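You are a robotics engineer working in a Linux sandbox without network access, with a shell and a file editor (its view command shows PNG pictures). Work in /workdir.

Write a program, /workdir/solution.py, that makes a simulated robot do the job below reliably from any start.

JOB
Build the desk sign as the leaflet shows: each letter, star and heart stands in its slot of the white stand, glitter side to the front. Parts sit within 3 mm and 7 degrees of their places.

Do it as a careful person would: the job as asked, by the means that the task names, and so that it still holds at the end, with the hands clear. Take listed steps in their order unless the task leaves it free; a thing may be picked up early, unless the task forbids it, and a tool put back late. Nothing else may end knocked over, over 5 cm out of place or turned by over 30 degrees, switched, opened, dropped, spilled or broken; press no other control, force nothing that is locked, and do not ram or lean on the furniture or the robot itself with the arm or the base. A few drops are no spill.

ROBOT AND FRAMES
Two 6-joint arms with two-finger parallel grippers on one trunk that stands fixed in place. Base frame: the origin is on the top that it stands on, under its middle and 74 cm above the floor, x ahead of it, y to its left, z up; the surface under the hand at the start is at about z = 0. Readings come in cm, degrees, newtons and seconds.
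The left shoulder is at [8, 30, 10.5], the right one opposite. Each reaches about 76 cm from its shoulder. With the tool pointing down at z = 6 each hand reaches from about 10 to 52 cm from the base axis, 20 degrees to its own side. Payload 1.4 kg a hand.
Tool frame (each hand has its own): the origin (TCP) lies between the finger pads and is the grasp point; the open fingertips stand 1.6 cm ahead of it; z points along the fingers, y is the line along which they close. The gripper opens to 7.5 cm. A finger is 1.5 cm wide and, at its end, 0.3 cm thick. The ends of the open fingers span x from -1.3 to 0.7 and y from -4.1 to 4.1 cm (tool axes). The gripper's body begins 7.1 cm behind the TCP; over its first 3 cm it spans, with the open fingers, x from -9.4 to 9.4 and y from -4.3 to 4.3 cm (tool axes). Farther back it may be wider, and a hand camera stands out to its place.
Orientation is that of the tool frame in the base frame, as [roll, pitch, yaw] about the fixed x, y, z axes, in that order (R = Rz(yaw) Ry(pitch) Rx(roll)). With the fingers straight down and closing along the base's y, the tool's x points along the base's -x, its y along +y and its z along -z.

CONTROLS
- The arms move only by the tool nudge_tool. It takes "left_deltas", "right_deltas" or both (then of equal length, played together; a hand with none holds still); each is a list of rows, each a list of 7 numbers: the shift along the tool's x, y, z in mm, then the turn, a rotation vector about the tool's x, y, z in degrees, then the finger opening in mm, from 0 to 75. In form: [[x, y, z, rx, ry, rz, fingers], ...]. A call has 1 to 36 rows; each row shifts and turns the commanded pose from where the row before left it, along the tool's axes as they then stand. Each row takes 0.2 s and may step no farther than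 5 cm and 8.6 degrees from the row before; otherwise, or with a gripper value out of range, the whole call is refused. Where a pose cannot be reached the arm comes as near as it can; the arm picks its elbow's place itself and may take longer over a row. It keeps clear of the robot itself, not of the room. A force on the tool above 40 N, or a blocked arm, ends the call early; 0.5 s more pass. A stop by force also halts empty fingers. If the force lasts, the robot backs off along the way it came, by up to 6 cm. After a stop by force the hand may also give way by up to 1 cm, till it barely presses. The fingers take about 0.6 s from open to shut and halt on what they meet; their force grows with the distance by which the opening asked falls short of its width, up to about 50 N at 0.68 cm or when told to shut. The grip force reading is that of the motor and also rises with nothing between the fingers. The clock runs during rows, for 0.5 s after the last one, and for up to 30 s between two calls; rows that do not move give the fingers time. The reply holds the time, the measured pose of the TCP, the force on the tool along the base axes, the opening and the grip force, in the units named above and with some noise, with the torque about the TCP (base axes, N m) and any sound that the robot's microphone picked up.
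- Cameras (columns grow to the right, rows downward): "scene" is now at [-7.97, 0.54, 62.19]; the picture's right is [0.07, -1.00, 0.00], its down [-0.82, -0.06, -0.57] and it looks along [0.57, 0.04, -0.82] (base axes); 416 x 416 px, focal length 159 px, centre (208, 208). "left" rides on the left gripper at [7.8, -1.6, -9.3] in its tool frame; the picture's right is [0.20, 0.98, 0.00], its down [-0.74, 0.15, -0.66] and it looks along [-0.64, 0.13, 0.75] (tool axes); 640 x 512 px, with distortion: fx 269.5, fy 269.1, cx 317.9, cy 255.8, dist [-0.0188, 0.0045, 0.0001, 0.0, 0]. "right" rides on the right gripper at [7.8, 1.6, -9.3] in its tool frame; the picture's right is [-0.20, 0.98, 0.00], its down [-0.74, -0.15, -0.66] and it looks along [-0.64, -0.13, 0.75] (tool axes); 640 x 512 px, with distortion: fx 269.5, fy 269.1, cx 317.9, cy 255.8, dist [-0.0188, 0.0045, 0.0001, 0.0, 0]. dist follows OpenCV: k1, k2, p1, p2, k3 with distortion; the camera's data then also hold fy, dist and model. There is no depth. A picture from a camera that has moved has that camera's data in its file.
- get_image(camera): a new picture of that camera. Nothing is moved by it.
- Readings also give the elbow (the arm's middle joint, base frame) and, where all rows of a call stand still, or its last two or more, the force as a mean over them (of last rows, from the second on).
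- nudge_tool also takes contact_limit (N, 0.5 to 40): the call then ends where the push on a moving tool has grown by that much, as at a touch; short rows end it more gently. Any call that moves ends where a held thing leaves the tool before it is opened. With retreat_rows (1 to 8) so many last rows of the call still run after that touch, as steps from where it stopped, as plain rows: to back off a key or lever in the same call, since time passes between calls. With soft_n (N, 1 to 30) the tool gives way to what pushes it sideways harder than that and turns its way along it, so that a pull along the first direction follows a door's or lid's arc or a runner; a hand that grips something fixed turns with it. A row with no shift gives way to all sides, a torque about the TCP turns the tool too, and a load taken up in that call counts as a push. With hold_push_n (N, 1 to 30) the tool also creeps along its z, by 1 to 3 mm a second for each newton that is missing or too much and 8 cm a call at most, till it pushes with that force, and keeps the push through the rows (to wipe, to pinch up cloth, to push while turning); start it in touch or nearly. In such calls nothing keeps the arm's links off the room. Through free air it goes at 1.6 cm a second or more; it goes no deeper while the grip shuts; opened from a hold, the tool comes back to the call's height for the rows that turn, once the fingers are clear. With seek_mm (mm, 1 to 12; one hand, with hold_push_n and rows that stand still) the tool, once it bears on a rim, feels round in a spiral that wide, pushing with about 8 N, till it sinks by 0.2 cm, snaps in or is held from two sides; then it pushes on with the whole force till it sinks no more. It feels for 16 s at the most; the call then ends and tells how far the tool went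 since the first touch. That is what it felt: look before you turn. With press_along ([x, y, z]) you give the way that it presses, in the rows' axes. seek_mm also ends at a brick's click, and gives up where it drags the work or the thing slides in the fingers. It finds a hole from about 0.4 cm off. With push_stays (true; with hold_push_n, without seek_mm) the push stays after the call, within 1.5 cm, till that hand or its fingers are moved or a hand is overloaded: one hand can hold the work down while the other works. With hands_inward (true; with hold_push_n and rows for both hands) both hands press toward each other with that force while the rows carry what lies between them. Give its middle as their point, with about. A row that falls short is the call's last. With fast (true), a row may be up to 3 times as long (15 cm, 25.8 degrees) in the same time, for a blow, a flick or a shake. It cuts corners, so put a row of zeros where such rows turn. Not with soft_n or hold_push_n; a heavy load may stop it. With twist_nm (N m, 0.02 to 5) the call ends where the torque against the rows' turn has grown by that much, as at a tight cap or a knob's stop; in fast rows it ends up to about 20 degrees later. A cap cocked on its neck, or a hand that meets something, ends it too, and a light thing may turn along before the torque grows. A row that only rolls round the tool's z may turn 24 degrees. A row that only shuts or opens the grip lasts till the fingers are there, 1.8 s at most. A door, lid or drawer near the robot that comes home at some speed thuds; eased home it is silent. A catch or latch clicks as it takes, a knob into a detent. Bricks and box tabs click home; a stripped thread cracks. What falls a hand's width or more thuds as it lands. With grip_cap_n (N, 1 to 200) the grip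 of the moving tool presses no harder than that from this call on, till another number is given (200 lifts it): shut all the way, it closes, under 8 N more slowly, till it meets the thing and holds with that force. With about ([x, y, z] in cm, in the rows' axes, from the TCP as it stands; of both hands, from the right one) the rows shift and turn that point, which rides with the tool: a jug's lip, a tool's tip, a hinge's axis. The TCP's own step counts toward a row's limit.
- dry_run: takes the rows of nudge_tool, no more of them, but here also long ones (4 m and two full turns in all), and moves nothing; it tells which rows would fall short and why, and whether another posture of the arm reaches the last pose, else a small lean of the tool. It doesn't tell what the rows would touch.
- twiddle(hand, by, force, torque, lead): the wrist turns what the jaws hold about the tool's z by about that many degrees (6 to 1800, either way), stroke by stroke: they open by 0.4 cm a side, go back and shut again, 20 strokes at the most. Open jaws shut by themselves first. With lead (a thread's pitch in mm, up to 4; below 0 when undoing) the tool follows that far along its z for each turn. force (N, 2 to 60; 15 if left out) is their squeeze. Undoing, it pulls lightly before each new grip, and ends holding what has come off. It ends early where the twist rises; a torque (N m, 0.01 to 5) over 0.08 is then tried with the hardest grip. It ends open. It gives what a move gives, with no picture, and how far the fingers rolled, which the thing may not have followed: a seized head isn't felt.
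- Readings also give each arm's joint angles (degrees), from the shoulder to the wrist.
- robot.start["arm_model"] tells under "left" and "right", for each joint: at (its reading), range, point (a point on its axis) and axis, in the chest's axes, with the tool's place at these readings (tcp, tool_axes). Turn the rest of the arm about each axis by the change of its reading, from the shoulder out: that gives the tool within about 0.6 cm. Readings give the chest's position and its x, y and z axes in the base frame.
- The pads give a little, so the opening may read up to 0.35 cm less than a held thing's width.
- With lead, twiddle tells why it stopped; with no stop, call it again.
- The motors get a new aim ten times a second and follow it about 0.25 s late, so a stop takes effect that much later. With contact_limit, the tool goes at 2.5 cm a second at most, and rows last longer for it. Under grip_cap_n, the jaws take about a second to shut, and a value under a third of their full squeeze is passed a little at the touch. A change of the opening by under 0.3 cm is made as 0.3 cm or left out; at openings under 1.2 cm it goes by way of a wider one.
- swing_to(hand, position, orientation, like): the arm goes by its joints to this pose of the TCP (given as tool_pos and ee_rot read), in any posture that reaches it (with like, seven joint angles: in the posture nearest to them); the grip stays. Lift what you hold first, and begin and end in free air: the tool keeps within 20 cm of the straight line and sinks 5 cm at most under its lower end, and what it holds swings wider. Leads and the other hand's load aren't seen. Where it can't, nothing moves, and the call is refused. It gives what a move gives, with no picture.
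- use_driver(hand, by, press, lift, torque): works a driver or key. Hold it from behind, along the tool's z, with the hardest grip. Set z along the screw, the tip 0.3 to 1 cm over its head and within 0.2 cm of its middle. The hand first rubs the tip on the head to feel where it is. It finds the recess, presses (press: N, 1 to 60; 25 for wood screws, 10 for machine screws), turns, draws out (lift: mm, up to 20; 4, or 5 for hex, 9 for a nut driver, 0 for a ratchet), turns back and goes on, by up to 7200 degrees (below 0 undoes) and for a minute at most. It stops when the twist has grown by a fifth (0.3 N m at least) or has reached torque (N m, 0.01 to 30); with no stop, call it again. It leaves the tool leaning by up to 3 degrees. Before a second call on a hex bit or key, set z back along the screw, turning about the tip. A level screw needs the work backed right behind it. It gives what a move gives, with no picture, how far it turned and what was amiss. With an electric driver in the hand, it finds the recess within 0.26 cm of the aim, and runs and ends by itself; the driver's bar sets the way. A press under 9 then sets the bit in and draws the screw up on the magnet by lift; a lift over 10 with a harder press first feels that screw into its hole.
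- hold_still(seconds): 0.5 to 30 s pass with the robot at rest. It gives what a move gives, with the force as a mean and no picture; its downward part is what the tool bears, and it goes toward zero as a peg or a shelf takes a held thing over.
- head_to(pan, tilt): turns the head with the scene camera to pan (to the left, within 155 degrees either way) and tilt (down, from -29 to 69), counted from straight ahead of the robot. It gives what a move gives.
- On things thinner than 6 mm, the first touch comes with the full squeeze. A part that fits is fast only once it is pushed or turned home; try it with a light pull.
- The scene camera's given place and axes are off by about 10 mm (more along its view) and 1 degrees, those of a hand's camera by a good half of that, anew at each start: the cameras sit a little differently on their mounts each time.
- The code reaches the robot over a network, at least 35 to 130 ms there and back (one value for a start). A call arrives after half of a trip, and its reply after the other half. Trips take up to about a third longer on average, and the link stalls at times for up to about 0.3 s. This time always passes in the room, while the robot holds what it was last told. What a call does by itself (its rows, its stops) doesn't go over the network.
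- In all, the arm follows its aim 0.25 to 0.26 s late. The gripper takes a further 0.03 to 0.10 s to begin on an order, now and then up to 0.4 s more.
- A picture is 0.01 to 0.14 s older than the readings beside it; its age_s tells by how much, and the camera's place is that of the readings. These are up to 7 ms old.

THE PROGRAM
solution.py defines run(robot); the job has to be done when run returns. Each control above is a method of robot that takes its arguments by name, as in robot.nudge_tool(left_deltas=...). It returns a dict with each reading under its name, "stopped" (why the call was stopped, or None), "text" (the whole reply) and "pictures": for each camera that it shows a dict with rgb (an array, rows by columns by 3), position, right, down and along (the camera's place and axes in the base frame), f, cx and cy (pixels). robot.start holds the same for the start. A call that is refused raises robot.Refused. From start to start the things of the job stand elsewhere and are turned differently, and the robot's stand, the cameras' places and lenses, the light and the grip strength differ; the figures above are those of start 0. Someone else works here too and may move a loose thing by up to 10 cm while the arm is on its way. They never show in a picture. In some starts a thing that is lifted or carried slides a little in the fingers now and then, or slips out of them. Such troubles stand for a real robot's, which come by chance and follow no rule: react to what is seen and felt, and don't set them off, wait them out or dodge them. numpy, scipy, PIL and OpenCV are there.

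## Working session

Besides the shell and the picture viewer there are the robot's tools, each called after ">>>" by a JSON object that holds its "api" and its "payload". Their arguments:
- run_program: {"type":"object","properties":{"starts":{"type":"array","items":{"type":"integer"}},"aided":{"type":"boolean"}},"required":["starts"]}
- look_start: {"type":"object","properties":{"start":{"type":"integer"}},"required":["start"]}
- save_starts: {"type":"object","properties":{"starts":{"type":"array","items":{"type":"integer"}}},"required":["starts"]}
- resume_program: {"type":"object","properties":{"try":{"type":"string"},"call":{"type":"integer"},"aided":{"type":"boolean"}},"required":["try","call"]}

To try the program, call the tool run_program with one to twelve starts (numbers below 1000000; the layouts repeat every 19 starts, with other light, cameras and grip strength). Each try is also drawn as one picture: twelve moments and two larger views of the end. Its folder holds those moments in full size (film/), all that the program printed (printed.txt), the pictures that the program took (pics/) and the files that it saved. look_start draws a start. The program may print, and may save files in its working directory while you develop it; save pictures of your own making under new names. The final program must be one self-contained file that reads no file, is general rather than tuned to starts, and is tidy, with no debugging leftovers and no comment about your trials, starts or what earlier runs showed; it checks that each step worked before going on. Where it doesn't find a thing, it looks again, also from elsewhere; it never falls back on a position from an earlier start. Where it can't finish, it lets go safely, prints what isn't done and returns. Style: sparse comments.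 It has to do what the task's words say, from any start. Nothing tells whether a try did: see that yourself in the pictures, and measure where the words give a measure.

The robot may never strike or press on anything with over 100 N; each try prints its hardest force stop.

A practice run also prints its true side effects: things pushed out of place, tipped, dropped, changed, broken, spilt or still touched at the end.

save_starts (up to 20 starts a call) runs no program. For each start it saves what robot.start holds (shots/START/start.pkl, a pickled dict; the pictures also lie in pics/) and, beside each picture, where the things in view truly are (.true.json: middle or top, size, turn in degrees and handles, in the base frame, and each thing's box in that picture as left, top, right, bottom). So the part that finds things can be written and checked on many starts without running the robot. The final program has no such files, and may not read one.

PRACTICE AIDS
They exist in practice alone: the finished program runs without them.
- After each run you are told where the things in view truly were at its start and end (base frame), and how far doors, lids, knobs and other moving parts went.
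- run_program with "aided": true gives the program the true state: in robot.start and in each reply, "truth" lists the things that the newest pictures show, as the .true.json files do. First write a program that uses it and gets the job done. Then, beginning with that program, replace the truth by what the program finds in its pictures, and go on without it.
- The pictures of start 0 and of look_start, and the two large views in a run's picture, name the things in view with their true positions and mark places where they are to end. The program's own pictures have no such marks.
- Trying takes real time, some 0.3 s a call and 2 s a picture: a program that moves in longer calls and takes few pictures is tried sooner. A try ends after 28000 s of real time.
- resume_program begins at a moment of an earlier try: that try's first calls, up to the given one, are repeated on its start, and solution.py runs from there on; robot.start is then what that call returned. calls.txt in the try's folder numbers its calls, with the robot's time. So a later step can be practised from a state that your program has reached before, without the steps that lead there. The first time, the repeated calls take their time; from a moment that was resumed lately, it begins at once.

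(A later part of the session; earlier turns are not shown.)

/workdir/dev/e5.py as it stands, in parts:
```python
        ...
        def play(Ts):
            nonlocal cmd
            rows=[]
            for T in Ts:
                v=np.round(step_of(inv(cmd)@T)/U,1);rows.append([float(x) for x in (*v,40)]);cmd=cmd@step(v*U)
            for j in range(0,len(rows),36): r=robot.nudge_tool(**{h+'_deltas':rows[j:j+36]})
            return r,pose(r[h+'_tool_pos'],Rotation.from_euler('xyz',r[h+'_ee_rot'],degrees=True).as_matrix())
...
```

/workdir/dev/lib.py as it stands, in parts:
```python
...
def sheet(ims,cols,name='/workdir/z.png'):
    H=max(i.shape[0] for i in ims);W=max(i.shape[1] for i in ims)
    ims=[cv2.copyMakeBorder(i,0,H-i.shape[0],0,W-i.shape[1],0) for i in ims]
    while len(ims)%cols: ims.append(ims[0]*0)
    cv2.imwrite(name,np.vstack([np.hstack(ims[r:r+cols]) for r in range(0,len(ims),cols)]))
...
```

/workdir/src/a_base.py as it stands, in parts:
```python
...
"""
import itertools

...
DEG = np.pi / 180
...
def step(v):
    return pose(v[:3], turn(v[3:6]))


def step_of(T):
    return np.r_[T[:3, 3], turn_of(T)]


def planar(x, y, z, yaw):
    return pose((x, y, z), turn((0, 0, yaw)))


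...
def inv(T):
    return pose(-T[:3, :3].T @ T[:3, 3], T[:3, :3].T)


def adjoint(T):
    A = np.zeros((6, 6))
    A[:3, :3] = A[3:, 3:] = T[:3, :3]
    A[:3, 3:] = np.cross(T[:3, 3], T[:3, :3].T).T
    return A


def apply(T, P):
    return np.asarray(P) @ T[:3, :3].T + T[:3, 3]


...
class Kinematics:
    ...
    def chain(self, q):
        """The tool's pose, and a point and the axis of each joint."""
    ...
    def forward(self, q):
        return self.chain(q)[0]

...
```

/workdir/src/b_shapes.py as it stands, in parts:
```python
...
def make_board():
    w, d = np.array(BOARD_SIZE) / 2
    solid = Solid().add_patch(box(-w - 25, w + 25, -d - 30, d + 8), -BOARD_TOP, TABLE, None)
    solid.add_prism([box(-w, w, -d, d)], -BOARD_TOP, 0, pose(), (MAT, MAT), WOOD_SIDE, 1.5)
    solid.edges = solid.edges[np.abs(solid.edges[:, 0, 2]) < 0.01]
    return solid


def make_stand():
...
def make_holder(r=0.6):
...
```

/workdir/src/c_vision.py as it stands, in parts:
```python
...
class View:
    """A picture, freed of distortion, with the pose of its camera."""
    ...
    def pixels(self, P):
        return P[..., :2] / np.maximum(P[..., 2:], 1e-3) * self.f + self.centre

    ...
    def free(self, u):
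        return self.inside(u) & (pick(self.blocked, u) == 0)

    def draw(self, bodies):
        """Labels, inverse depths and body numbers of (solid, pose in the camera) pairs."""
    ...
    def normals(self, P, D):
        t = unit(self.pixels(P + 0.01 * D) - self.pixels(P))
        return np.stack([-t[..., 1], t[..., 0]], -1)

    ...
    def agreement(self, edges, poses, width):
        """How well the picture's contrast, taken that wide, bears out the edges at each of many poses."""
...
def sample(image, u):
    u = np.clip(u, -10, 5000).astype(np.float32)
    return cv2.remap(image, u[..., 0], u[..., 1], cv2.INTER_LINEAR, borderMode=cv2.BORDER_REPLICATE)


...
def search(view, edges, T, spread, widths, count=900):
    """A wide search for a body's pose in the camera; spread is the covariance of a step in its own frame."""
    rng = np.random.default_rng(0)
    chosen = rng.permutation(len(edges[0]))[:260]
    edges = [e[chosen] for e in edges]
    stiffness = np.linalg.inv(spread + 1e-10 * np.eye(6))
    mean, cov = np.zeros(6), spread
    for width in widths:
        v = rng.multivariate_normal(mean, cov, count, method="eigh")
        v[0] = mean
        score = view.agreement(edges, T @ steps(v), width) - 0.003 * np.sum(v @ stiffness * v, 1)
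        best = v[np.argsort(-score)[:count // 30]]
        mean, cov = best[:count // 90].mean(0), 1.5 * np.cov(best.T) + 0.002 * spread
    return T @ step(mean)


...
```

```bash
cd /workdir; cat > src/d_filter.py <<'E'


# ---------------------------------------------------------------- uncertain poses

def spread(shift, angle):
    """Standard deviations of a pose, from cm and degrees, each one number or three."""
    return np.r_[np.ones(3) * shift, np.ones(3) * angle * DEG]


class Link:
    """An uncertain pose on a parent link (None: the base frame)."""

    def __init__(self, model, parent, T, sigma):
        self.model, self.parent, self.T = model, parent, T
        self.index = model.add(self, sigma)

    def pose(self):
        return self.T if self.parent is None else self.parent.pose() @ self.T

    def moved(self, T, v):
        return T @ step(v)

    def twists(self):
        """The twist in the base frame that each of the model's unknowns gives this link."""
        J = np.zeros((6, len(self.model.cov))) if self.parent is None else self.parent.twists()
        J[:, self.index] += adjoint(self.pose())
        return J

    def sigma(self):
        return np.sqrt(np.diag(self.model.cov)[self.index])

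    def doubt(self, sigma, about=(0, 0, 0)):
        A = adjoint(pose(about)) * sigma
        self.model.cov[self.index, self.index] += A @ A.T

    def place(self, parent, T, sigma):
        self.parent, self.T = parent, T
        self.model.cov[self.index] = self.model.cov[:, self.index] = 0
        self.doubt(sigma)

    def hand_to(self, parent):
        A = np.eye(len(self.model.cov))
        self.T, A[self.index] = self.model.between(parent, self)
        self.parent, self.model.cov = parent, A @ self.model.cov @ A.T

    def expect(self, T, sigma):
        """Takes in that the pose on the parent is about T."""
        model, H = self.model, np.diag(sigma ** -2)
        term = np.eye(len(model.cov))[self.index], H, H @ step_of(inv(self.T) @ T)
        model.cov = model.solve(model.save(), np.zeros(len(model.cov)), [term])[1]


class Offsets(Link):
    def moved(self, T, v):
        return T + v


class Joints(Offsets):
    """An arm whose true angles differ from the read ones by a steady part and by play."""

    STEADY = np.array([1.5, 0.8, 1.0, 2.5, 2.5, 2.2]) * DEG
    PLAY = np.array([0.17, 0.08, 0.12, 0.2, 0.25, 0.2]) * DEG

    def __init__(self, model, kinematics, read):
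        foot = Link(model, None, pose(kinematics.base), spread((1.3, 0.5, 0.5), (0.4, 0.8, 0)))
        super().__init__(model, foot, np.zeros(6), self.PLAY)
        self.steady = Offsets(model, None, np.zeros(6), self.STEADY)
        self.kinematics, self.read = kinematics, read

    def offsets(self):
        return self.T + self.steady.T

    def mount(self):
        return self.parent.T @ pose(-self.kinematics.base)

    def pose(self):
        return self.mount() @ self.kinematics.forward(self.read + self.offsets())

    def twists(self):
        _, points, axes = self.kinematics.chain(self.read + self.offsets())
        J = self.parent.twists()
        J[:, self.index] = J[:, self.steady.index] = adjoint(self.mount()) @ np.vstack([np.cross(points, axes).T, axes.T])
        return J

    def fade(self, travel):
        keep = np.exp(-(travel + 0.1 * travel.max()) / (12 * DEG))
        self.T = self.T * keep
        self.model.cov[self.index] *= keep[:, None]
        self.model.cov[:, self.index] *= keep
        self.doubt(self.PLAY * np.sqrt(1 - keep ** 2))


class Model:
    """A Kalman filter over all links, fed with the edges of their solids in pictures."""

    PIXEL = 0.6
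    FLOOR = spread(0.015, 0.08)

    def __init__(self):
        self.links, self.cov = [], np.zeros((0, 0))

    def add(self, link, sigma):
        self.links.append(link)
        self.cov = np.pad(self.cov, (0, 6))
        self.cov[-6:, -6:] = np.diag(sigma ** 2)
        return slice(len(self.cov) - 6, len(self.cov))

    def save(self):
        return [link.T for link in self.links], self.cov.copy()

    def restore(self, saved, change=None):
        for link, T in zip(self.links, saved[0]):
            link.T = T if change is None else link.moved(T, change[link.index])
        self.cov = saved[1].copy()

    def between(self, camera, body):
        """A body's pose in the camera, and its steps in its own frame for each unknown."""
        T = body.pose()
        return inv(camera.pose()) @ T, adjoint(inv(T)) @ (body.twists() - camera.twists())

    def uncertainty(self, camera, body):
        J = self.between(camera, body)[1]
        return J @ self.cov @ J.T

    def solve(self, prior, change, terms):
        """One Gauss-Newton step; each term is a body's Jacobian, information and pull."""
        A, b = np.zeros_like(prior[1]), np.zeros(len(change))
        for J, H, g in terms:
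            ease = np.linalg.inv(np.eye(6) + H * self.FLOOR ** 2)
            A += J.T @ ease @ H @ J
            b += J.T @ ease @ g
        cov = np.linalg.solve(np.eye(len(b)) + prior[1] @ A, prior[1])
        change = cov @ (b + A @ change)
        self.restore(prior, change)
        return change, (cov + cov.T) / 2

    def lock(self, view, camera, groups):
        """Searches in turn for each rigid group of edges that may lie far off. Gives a first guess for fit."""
        prior = self.save()
        change, cov, found = np.zeros(len(self.cov)), self.cov, []
        for body, edges in groups.items():
            T, J = self.between(camera, body)
            rows = slopes(view, T, edges[0], view.normals(apply(T, edges[0]), edges[1] @ T[:3, :3].T))
            doubt = J @ cov @ J.T
            blur = np.sqrt(np.mean(np.sum(rows @ doubt * rows, 1)))
            if blur < 2.2:
                continue
            widths = [w for w in (14, 10, 7, 5, 3.5, 2.5, 2) if w < 1.7 * blur]
            best, score = search(view, edges, T, 1.5 * doubt, widths)
            if score > 0.3:
                found.append((body, best, rows.T @ rows * 15 / len(rows)))
                for _ in range(3):
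                    terms = []
                    for other, wanted, H in found:
                        T, J = self.between(camera, other)
                        terms.append((J, H, H @ step_of(inv(T) @ wanted)))
                    change, cov = self.solve(prior, change, terms)
        self.restore(prior)
        return change

    def fit(self, view, camera, find_edges, change, reaches=(5, 3, 2)):
        """Takes in a picture. Gives for each body how many edge points were due and what share was found."""
        prior = self.save()
        self.restore(prior, change)
        for reach in reaches:
            edges = find_edges()
            matches = self.match(view, camera, edges, reach)
            for _ in range(3):
                terms = []
                for body, (u, n, clear) in matches.items():
                    T, J = self.between(camera, body)
                    miss = np.sum((u - view.pixels(apply(T, edges[body][0]))) * n, 1)
                    rows = slopes(view, T, edges[body][0], n)
                    weight = clear / (1 + (miss / (0.4 * reach)) ** 2) ** 2 / self.PIXEL ** 2
                    terms.append((J, rows.T @ (rows * weight[:, None]), rows.T @ (weight * miss)))
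                change, cov = self.solve(prior, change, terms)
        self.cov = cov
        return self.support(view, camera, edges)

    def match(self, view, camera, edges, reach):
        found, back = {}, inv(camera.pose())
        for body, (P, D, contrast) in edges.items():
            T = back @ body.pose()
            found[body] = view.match(apply(T, P), D @ T[:3, :3].T, contrast, reach)
        return found

    def support(self, view, camera, edges):
        shares = {}
        for body, (u, n, clear) in self.match(view, camera, edges, 2).items():
            due = view.pixels(apply(inv(camera.pose()) @ body.pose(), edges[body][0]))
            weight = view.free(due) * np.minimum(np.linalg.norm(edges[body][2], axis=1), 1) ** 2
            hit = (np.abs(np.sum((u - due) * n, 1)) < 1.2) & (clear > 0.1)
            shares[body] = Support(weight.sum(), weight @ hit / max(weight.sum(), 1e-6))
        return shares


Support = collections.namedtuple("Support", "due share")


def slopes(view, T, P, n):
    """How far a body's points move along image directions n for each step of its pose."""
    Q = apply(T, P)
    g = np.c_[n, -np.sum(n * Q[:, :2], 1) / Q[:, 2]] * view.f / Q[:, 2:] @ T[:3, :3]
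    return np.c_[g, np.cross(P, g)]
E
sed -i 's/^import itertools/import collections\nimport itertools/' src/a_base.py
python - <<'E'
s=open('/workdir/src/c_vision.py').read()
s=s.replace("    return T @ step(mean)\n","    T = T @ step(mean)\n    return T, view.agreement(edges, T[None], widths[-1])[0]\n")
open('/workdir/src/c_vision.py','w').write(s)
E
cd dev; cat > col.py <<'E'
from lib import *
import json
board,stand,holder=make_board(),make_stand(),make_holder();ims=[]
for st in range(20):
    s=pickle.load(open(f'../shots/{st}/start.pkl','rb'));tr=json.load(open(f'../shots/{st}/pics/000_scene.true.json'))['things']
    B=[({'sign stand':stand,'letter holder':holder,'work board':board}[o['name']],planar(*o['centre'][:2],.8,o['yaw']*DEG)) for o in tr if o['name'] in('sign stand','letter holder','work board')]
    v=View(s['pictures']['scene']);lab=v.draw([(a,inv(v.T)@T) for a,T in B])[0];t=v.tones.copy();t[...,1:]/=15+t[...,:1]
    print(st,[np.median(t[(lab==l)&(t[...,0]>70)],0).round(2).tolist() for l in(MAT,WOOD,TABLE,STONE,STONE_SIDE)])
    if st in(1,9,12,6,5,11): ims.append(cv2.resize(v.rgb.astype(np.uint8)[...,::-1],None,fx=1.5,fy=1.5))
sheet(ims,3)
E
python col.py | sed 's/\(\.[0-9][0-9]\)[0-9]*/\1/g'
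```

```text
0 [[173.5, -0.31, 0.00], [157.10, 0.11, 0.20], [185.80, 0.09, 0.17], [205.14, -0.00, 0.00], [114.84, 0.00, 0.01]]
1 [[196.69, -0.31, 0.05], [175.80, 0.10, 0.25], [188.10, 0.09, 0.21], [220.80, -0.0, 0.05], [113.90, -0.01, 0.07]]
2 [[163.0, -0.31, 0.01], [157.60, 0.15, 0.20], [173.80, 0.15, 0.18], [176.89, 0.03, 0.00], [208.69, 0.03, 0.00]]
3 [[153.80, -0.25, 0.14], [143.85, 0.27, 0.31], [170.69, 0.23, 0.28], [171.0, 0.11, 0.11], [194.5, 0.11, 0.10]]
4 [[186.30, -0.31, 0.01], [173.75, 0.11, 0.20], [185.80, 0.10, 0.18], [195.25, 0.0, 0.00], [155.0, 0.00, 0.01]]
5 [[168.80, -0.33, -0.0], [155.35, 0.11, 0.18], [177.10, 0.10, 0.17], [184.69, 0.00, -0.0], [148.55, 0.00, -0.0]]
6 [[190.10, -0.33, 0.00], [179.69, 0.10, 0.20], [192.39, 0.10, 0.18], [233.69, -0.0, 0.0], [148.69, -0.15, 0.01]]
7 [[189.80, -0.31, -0.0], [181.94, 0.10, 0.18], [195.19, 0.10, 0.18], [223.35, -0.0, -0.00], [221.19, -0.0, -0.0]]
8 [[163.5, -0.33, -0.01], [146.89, 0.14, 0.18], [168.5, 0.10, 0.17], [192.89, 0.00, -0.01], [99.90, 0.01, -0.0]]
9 [[177.80, -0.30, -0.00], [158.80, 0.12, 0.17], [164.19, 0.12, 0.15], [184.89, 0.01, -0.00], [102.40, -0.18, -0.0]]
10 [[180.60, -0.33, 0.01], [164.10, 0.18, 0.21], [187.0, 0.15, 0.20], [224.10, 0.02, 0.00], [111.84, 0.05, 0.03]]
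11 [[171.89, -0.34, -0.0], [161.05, 0.10, 0.20], [178.69, 0.09, 0.15], [195.10, -0.07, -0.00], [206.39, -0.01, -0.00]]
12 [[168.5, -0.31, 0.03], [157.0, 0.15, 0.23], [169.80, 0.15, 0.21], [181.30, 0.02, 0.02], [167.30, 0.02, 0.03]]
13 [[185.30, -0.31, 0.03], [167.0, 0.12, 0.23], [180.19, 0.11, 0.23], [204.0, 0.0, 0.01], [111.09, 0.00, 0.07]]
14 [[156.80, -0.40, -0.00], [147.39, 0.07, 0.20], [157.80, 0.05, 0.18], [190.75, -0.05, -0.00], [91.09, -0.05, 0.0]]
15 [[160.25, -0.33, 0.00], [151.80, 0.10, 0.20], [173.19, 0.07, 0.17], [179.60, -0.01, 0.0], [210.30, -0.01, -0.00]]
16 [[180.60, -0.23, 0.07], [176.39, 0.20, 0.23], [180.5, 0.21, 0.23], [192.0, 0.09, 0.05], [147.19, 0.10, 0.07]]
17 [[175.35, -0.28, 0.00], [165.80, 0.15, 0.18], [189.39, 0.11, 0.14], [200.19, 0.02, -0.0], [208.44, 0.01, -0.00]]
18 [[174.94, -0.30, 0.00], [161.69, 0.15, 0.20], [184.80, 0.14, 0.18], [191.80, 0.02, 0.00], [225.89, 0.02, 0.00]]
19 [[172.80, -0.36, -0.01], [145.89, 0.10, 0.18], [172.80, 0.09, 0.15], [178.75, -0.01, -0.01], [127.5, -0.01, -0.01]]
```

View /workdir/z.png

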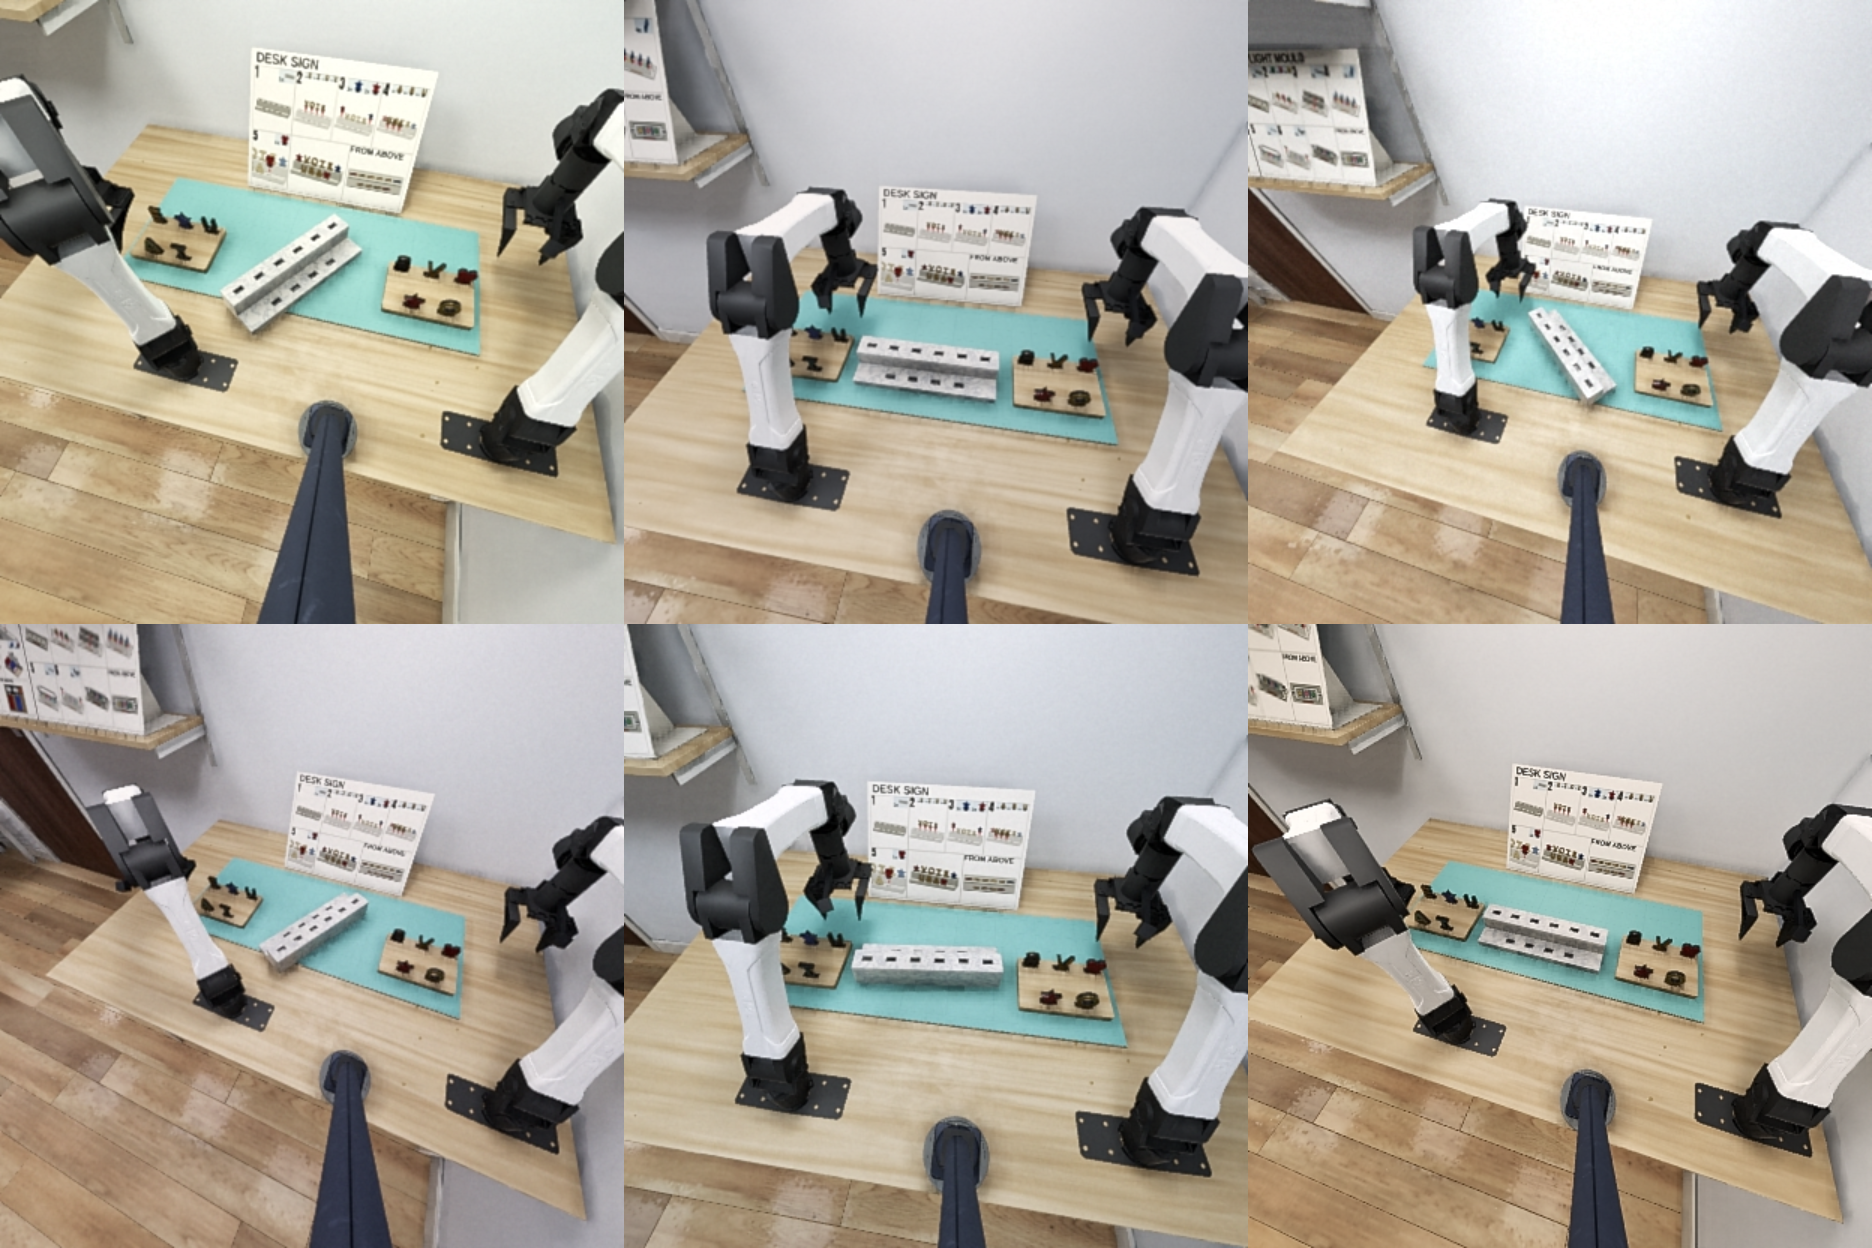

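```bash
cd /workdir/dev; cat > top.py <<'E'
from lib import *
ims=[]
for st in(0,1,2,3,6,8,9,10,15,17,18,12):
    s=pickle.load(open(f'../shots/{st}/start.pkl','rb'));v=View(s['pictures']['scene'])
    X,Y=np.meshgrid(95-np.arange(360)/3,90-np.arange(510)/3,indexing='ij')
    u=v.pixels(apply(inv(v.T),np.stack([X,Y,0*X],-1)));im=sample(v.rgb,u).astype(np.uint8)[...,::-1].copy()
    for y in range(-70,90,10):
        for x in range(-20,90,10): cv2.circle(im,((90-y)*3,(95-x)*3),2 if y in(-50,0,50) else 1,(0,0,255),-1)
    cv2.putText(im,str(st),(5,20),0,.7,(255,0,0),2);ims.append(im)
sheet(ims,3)
E
python top.py
```

```text
(no output)
```

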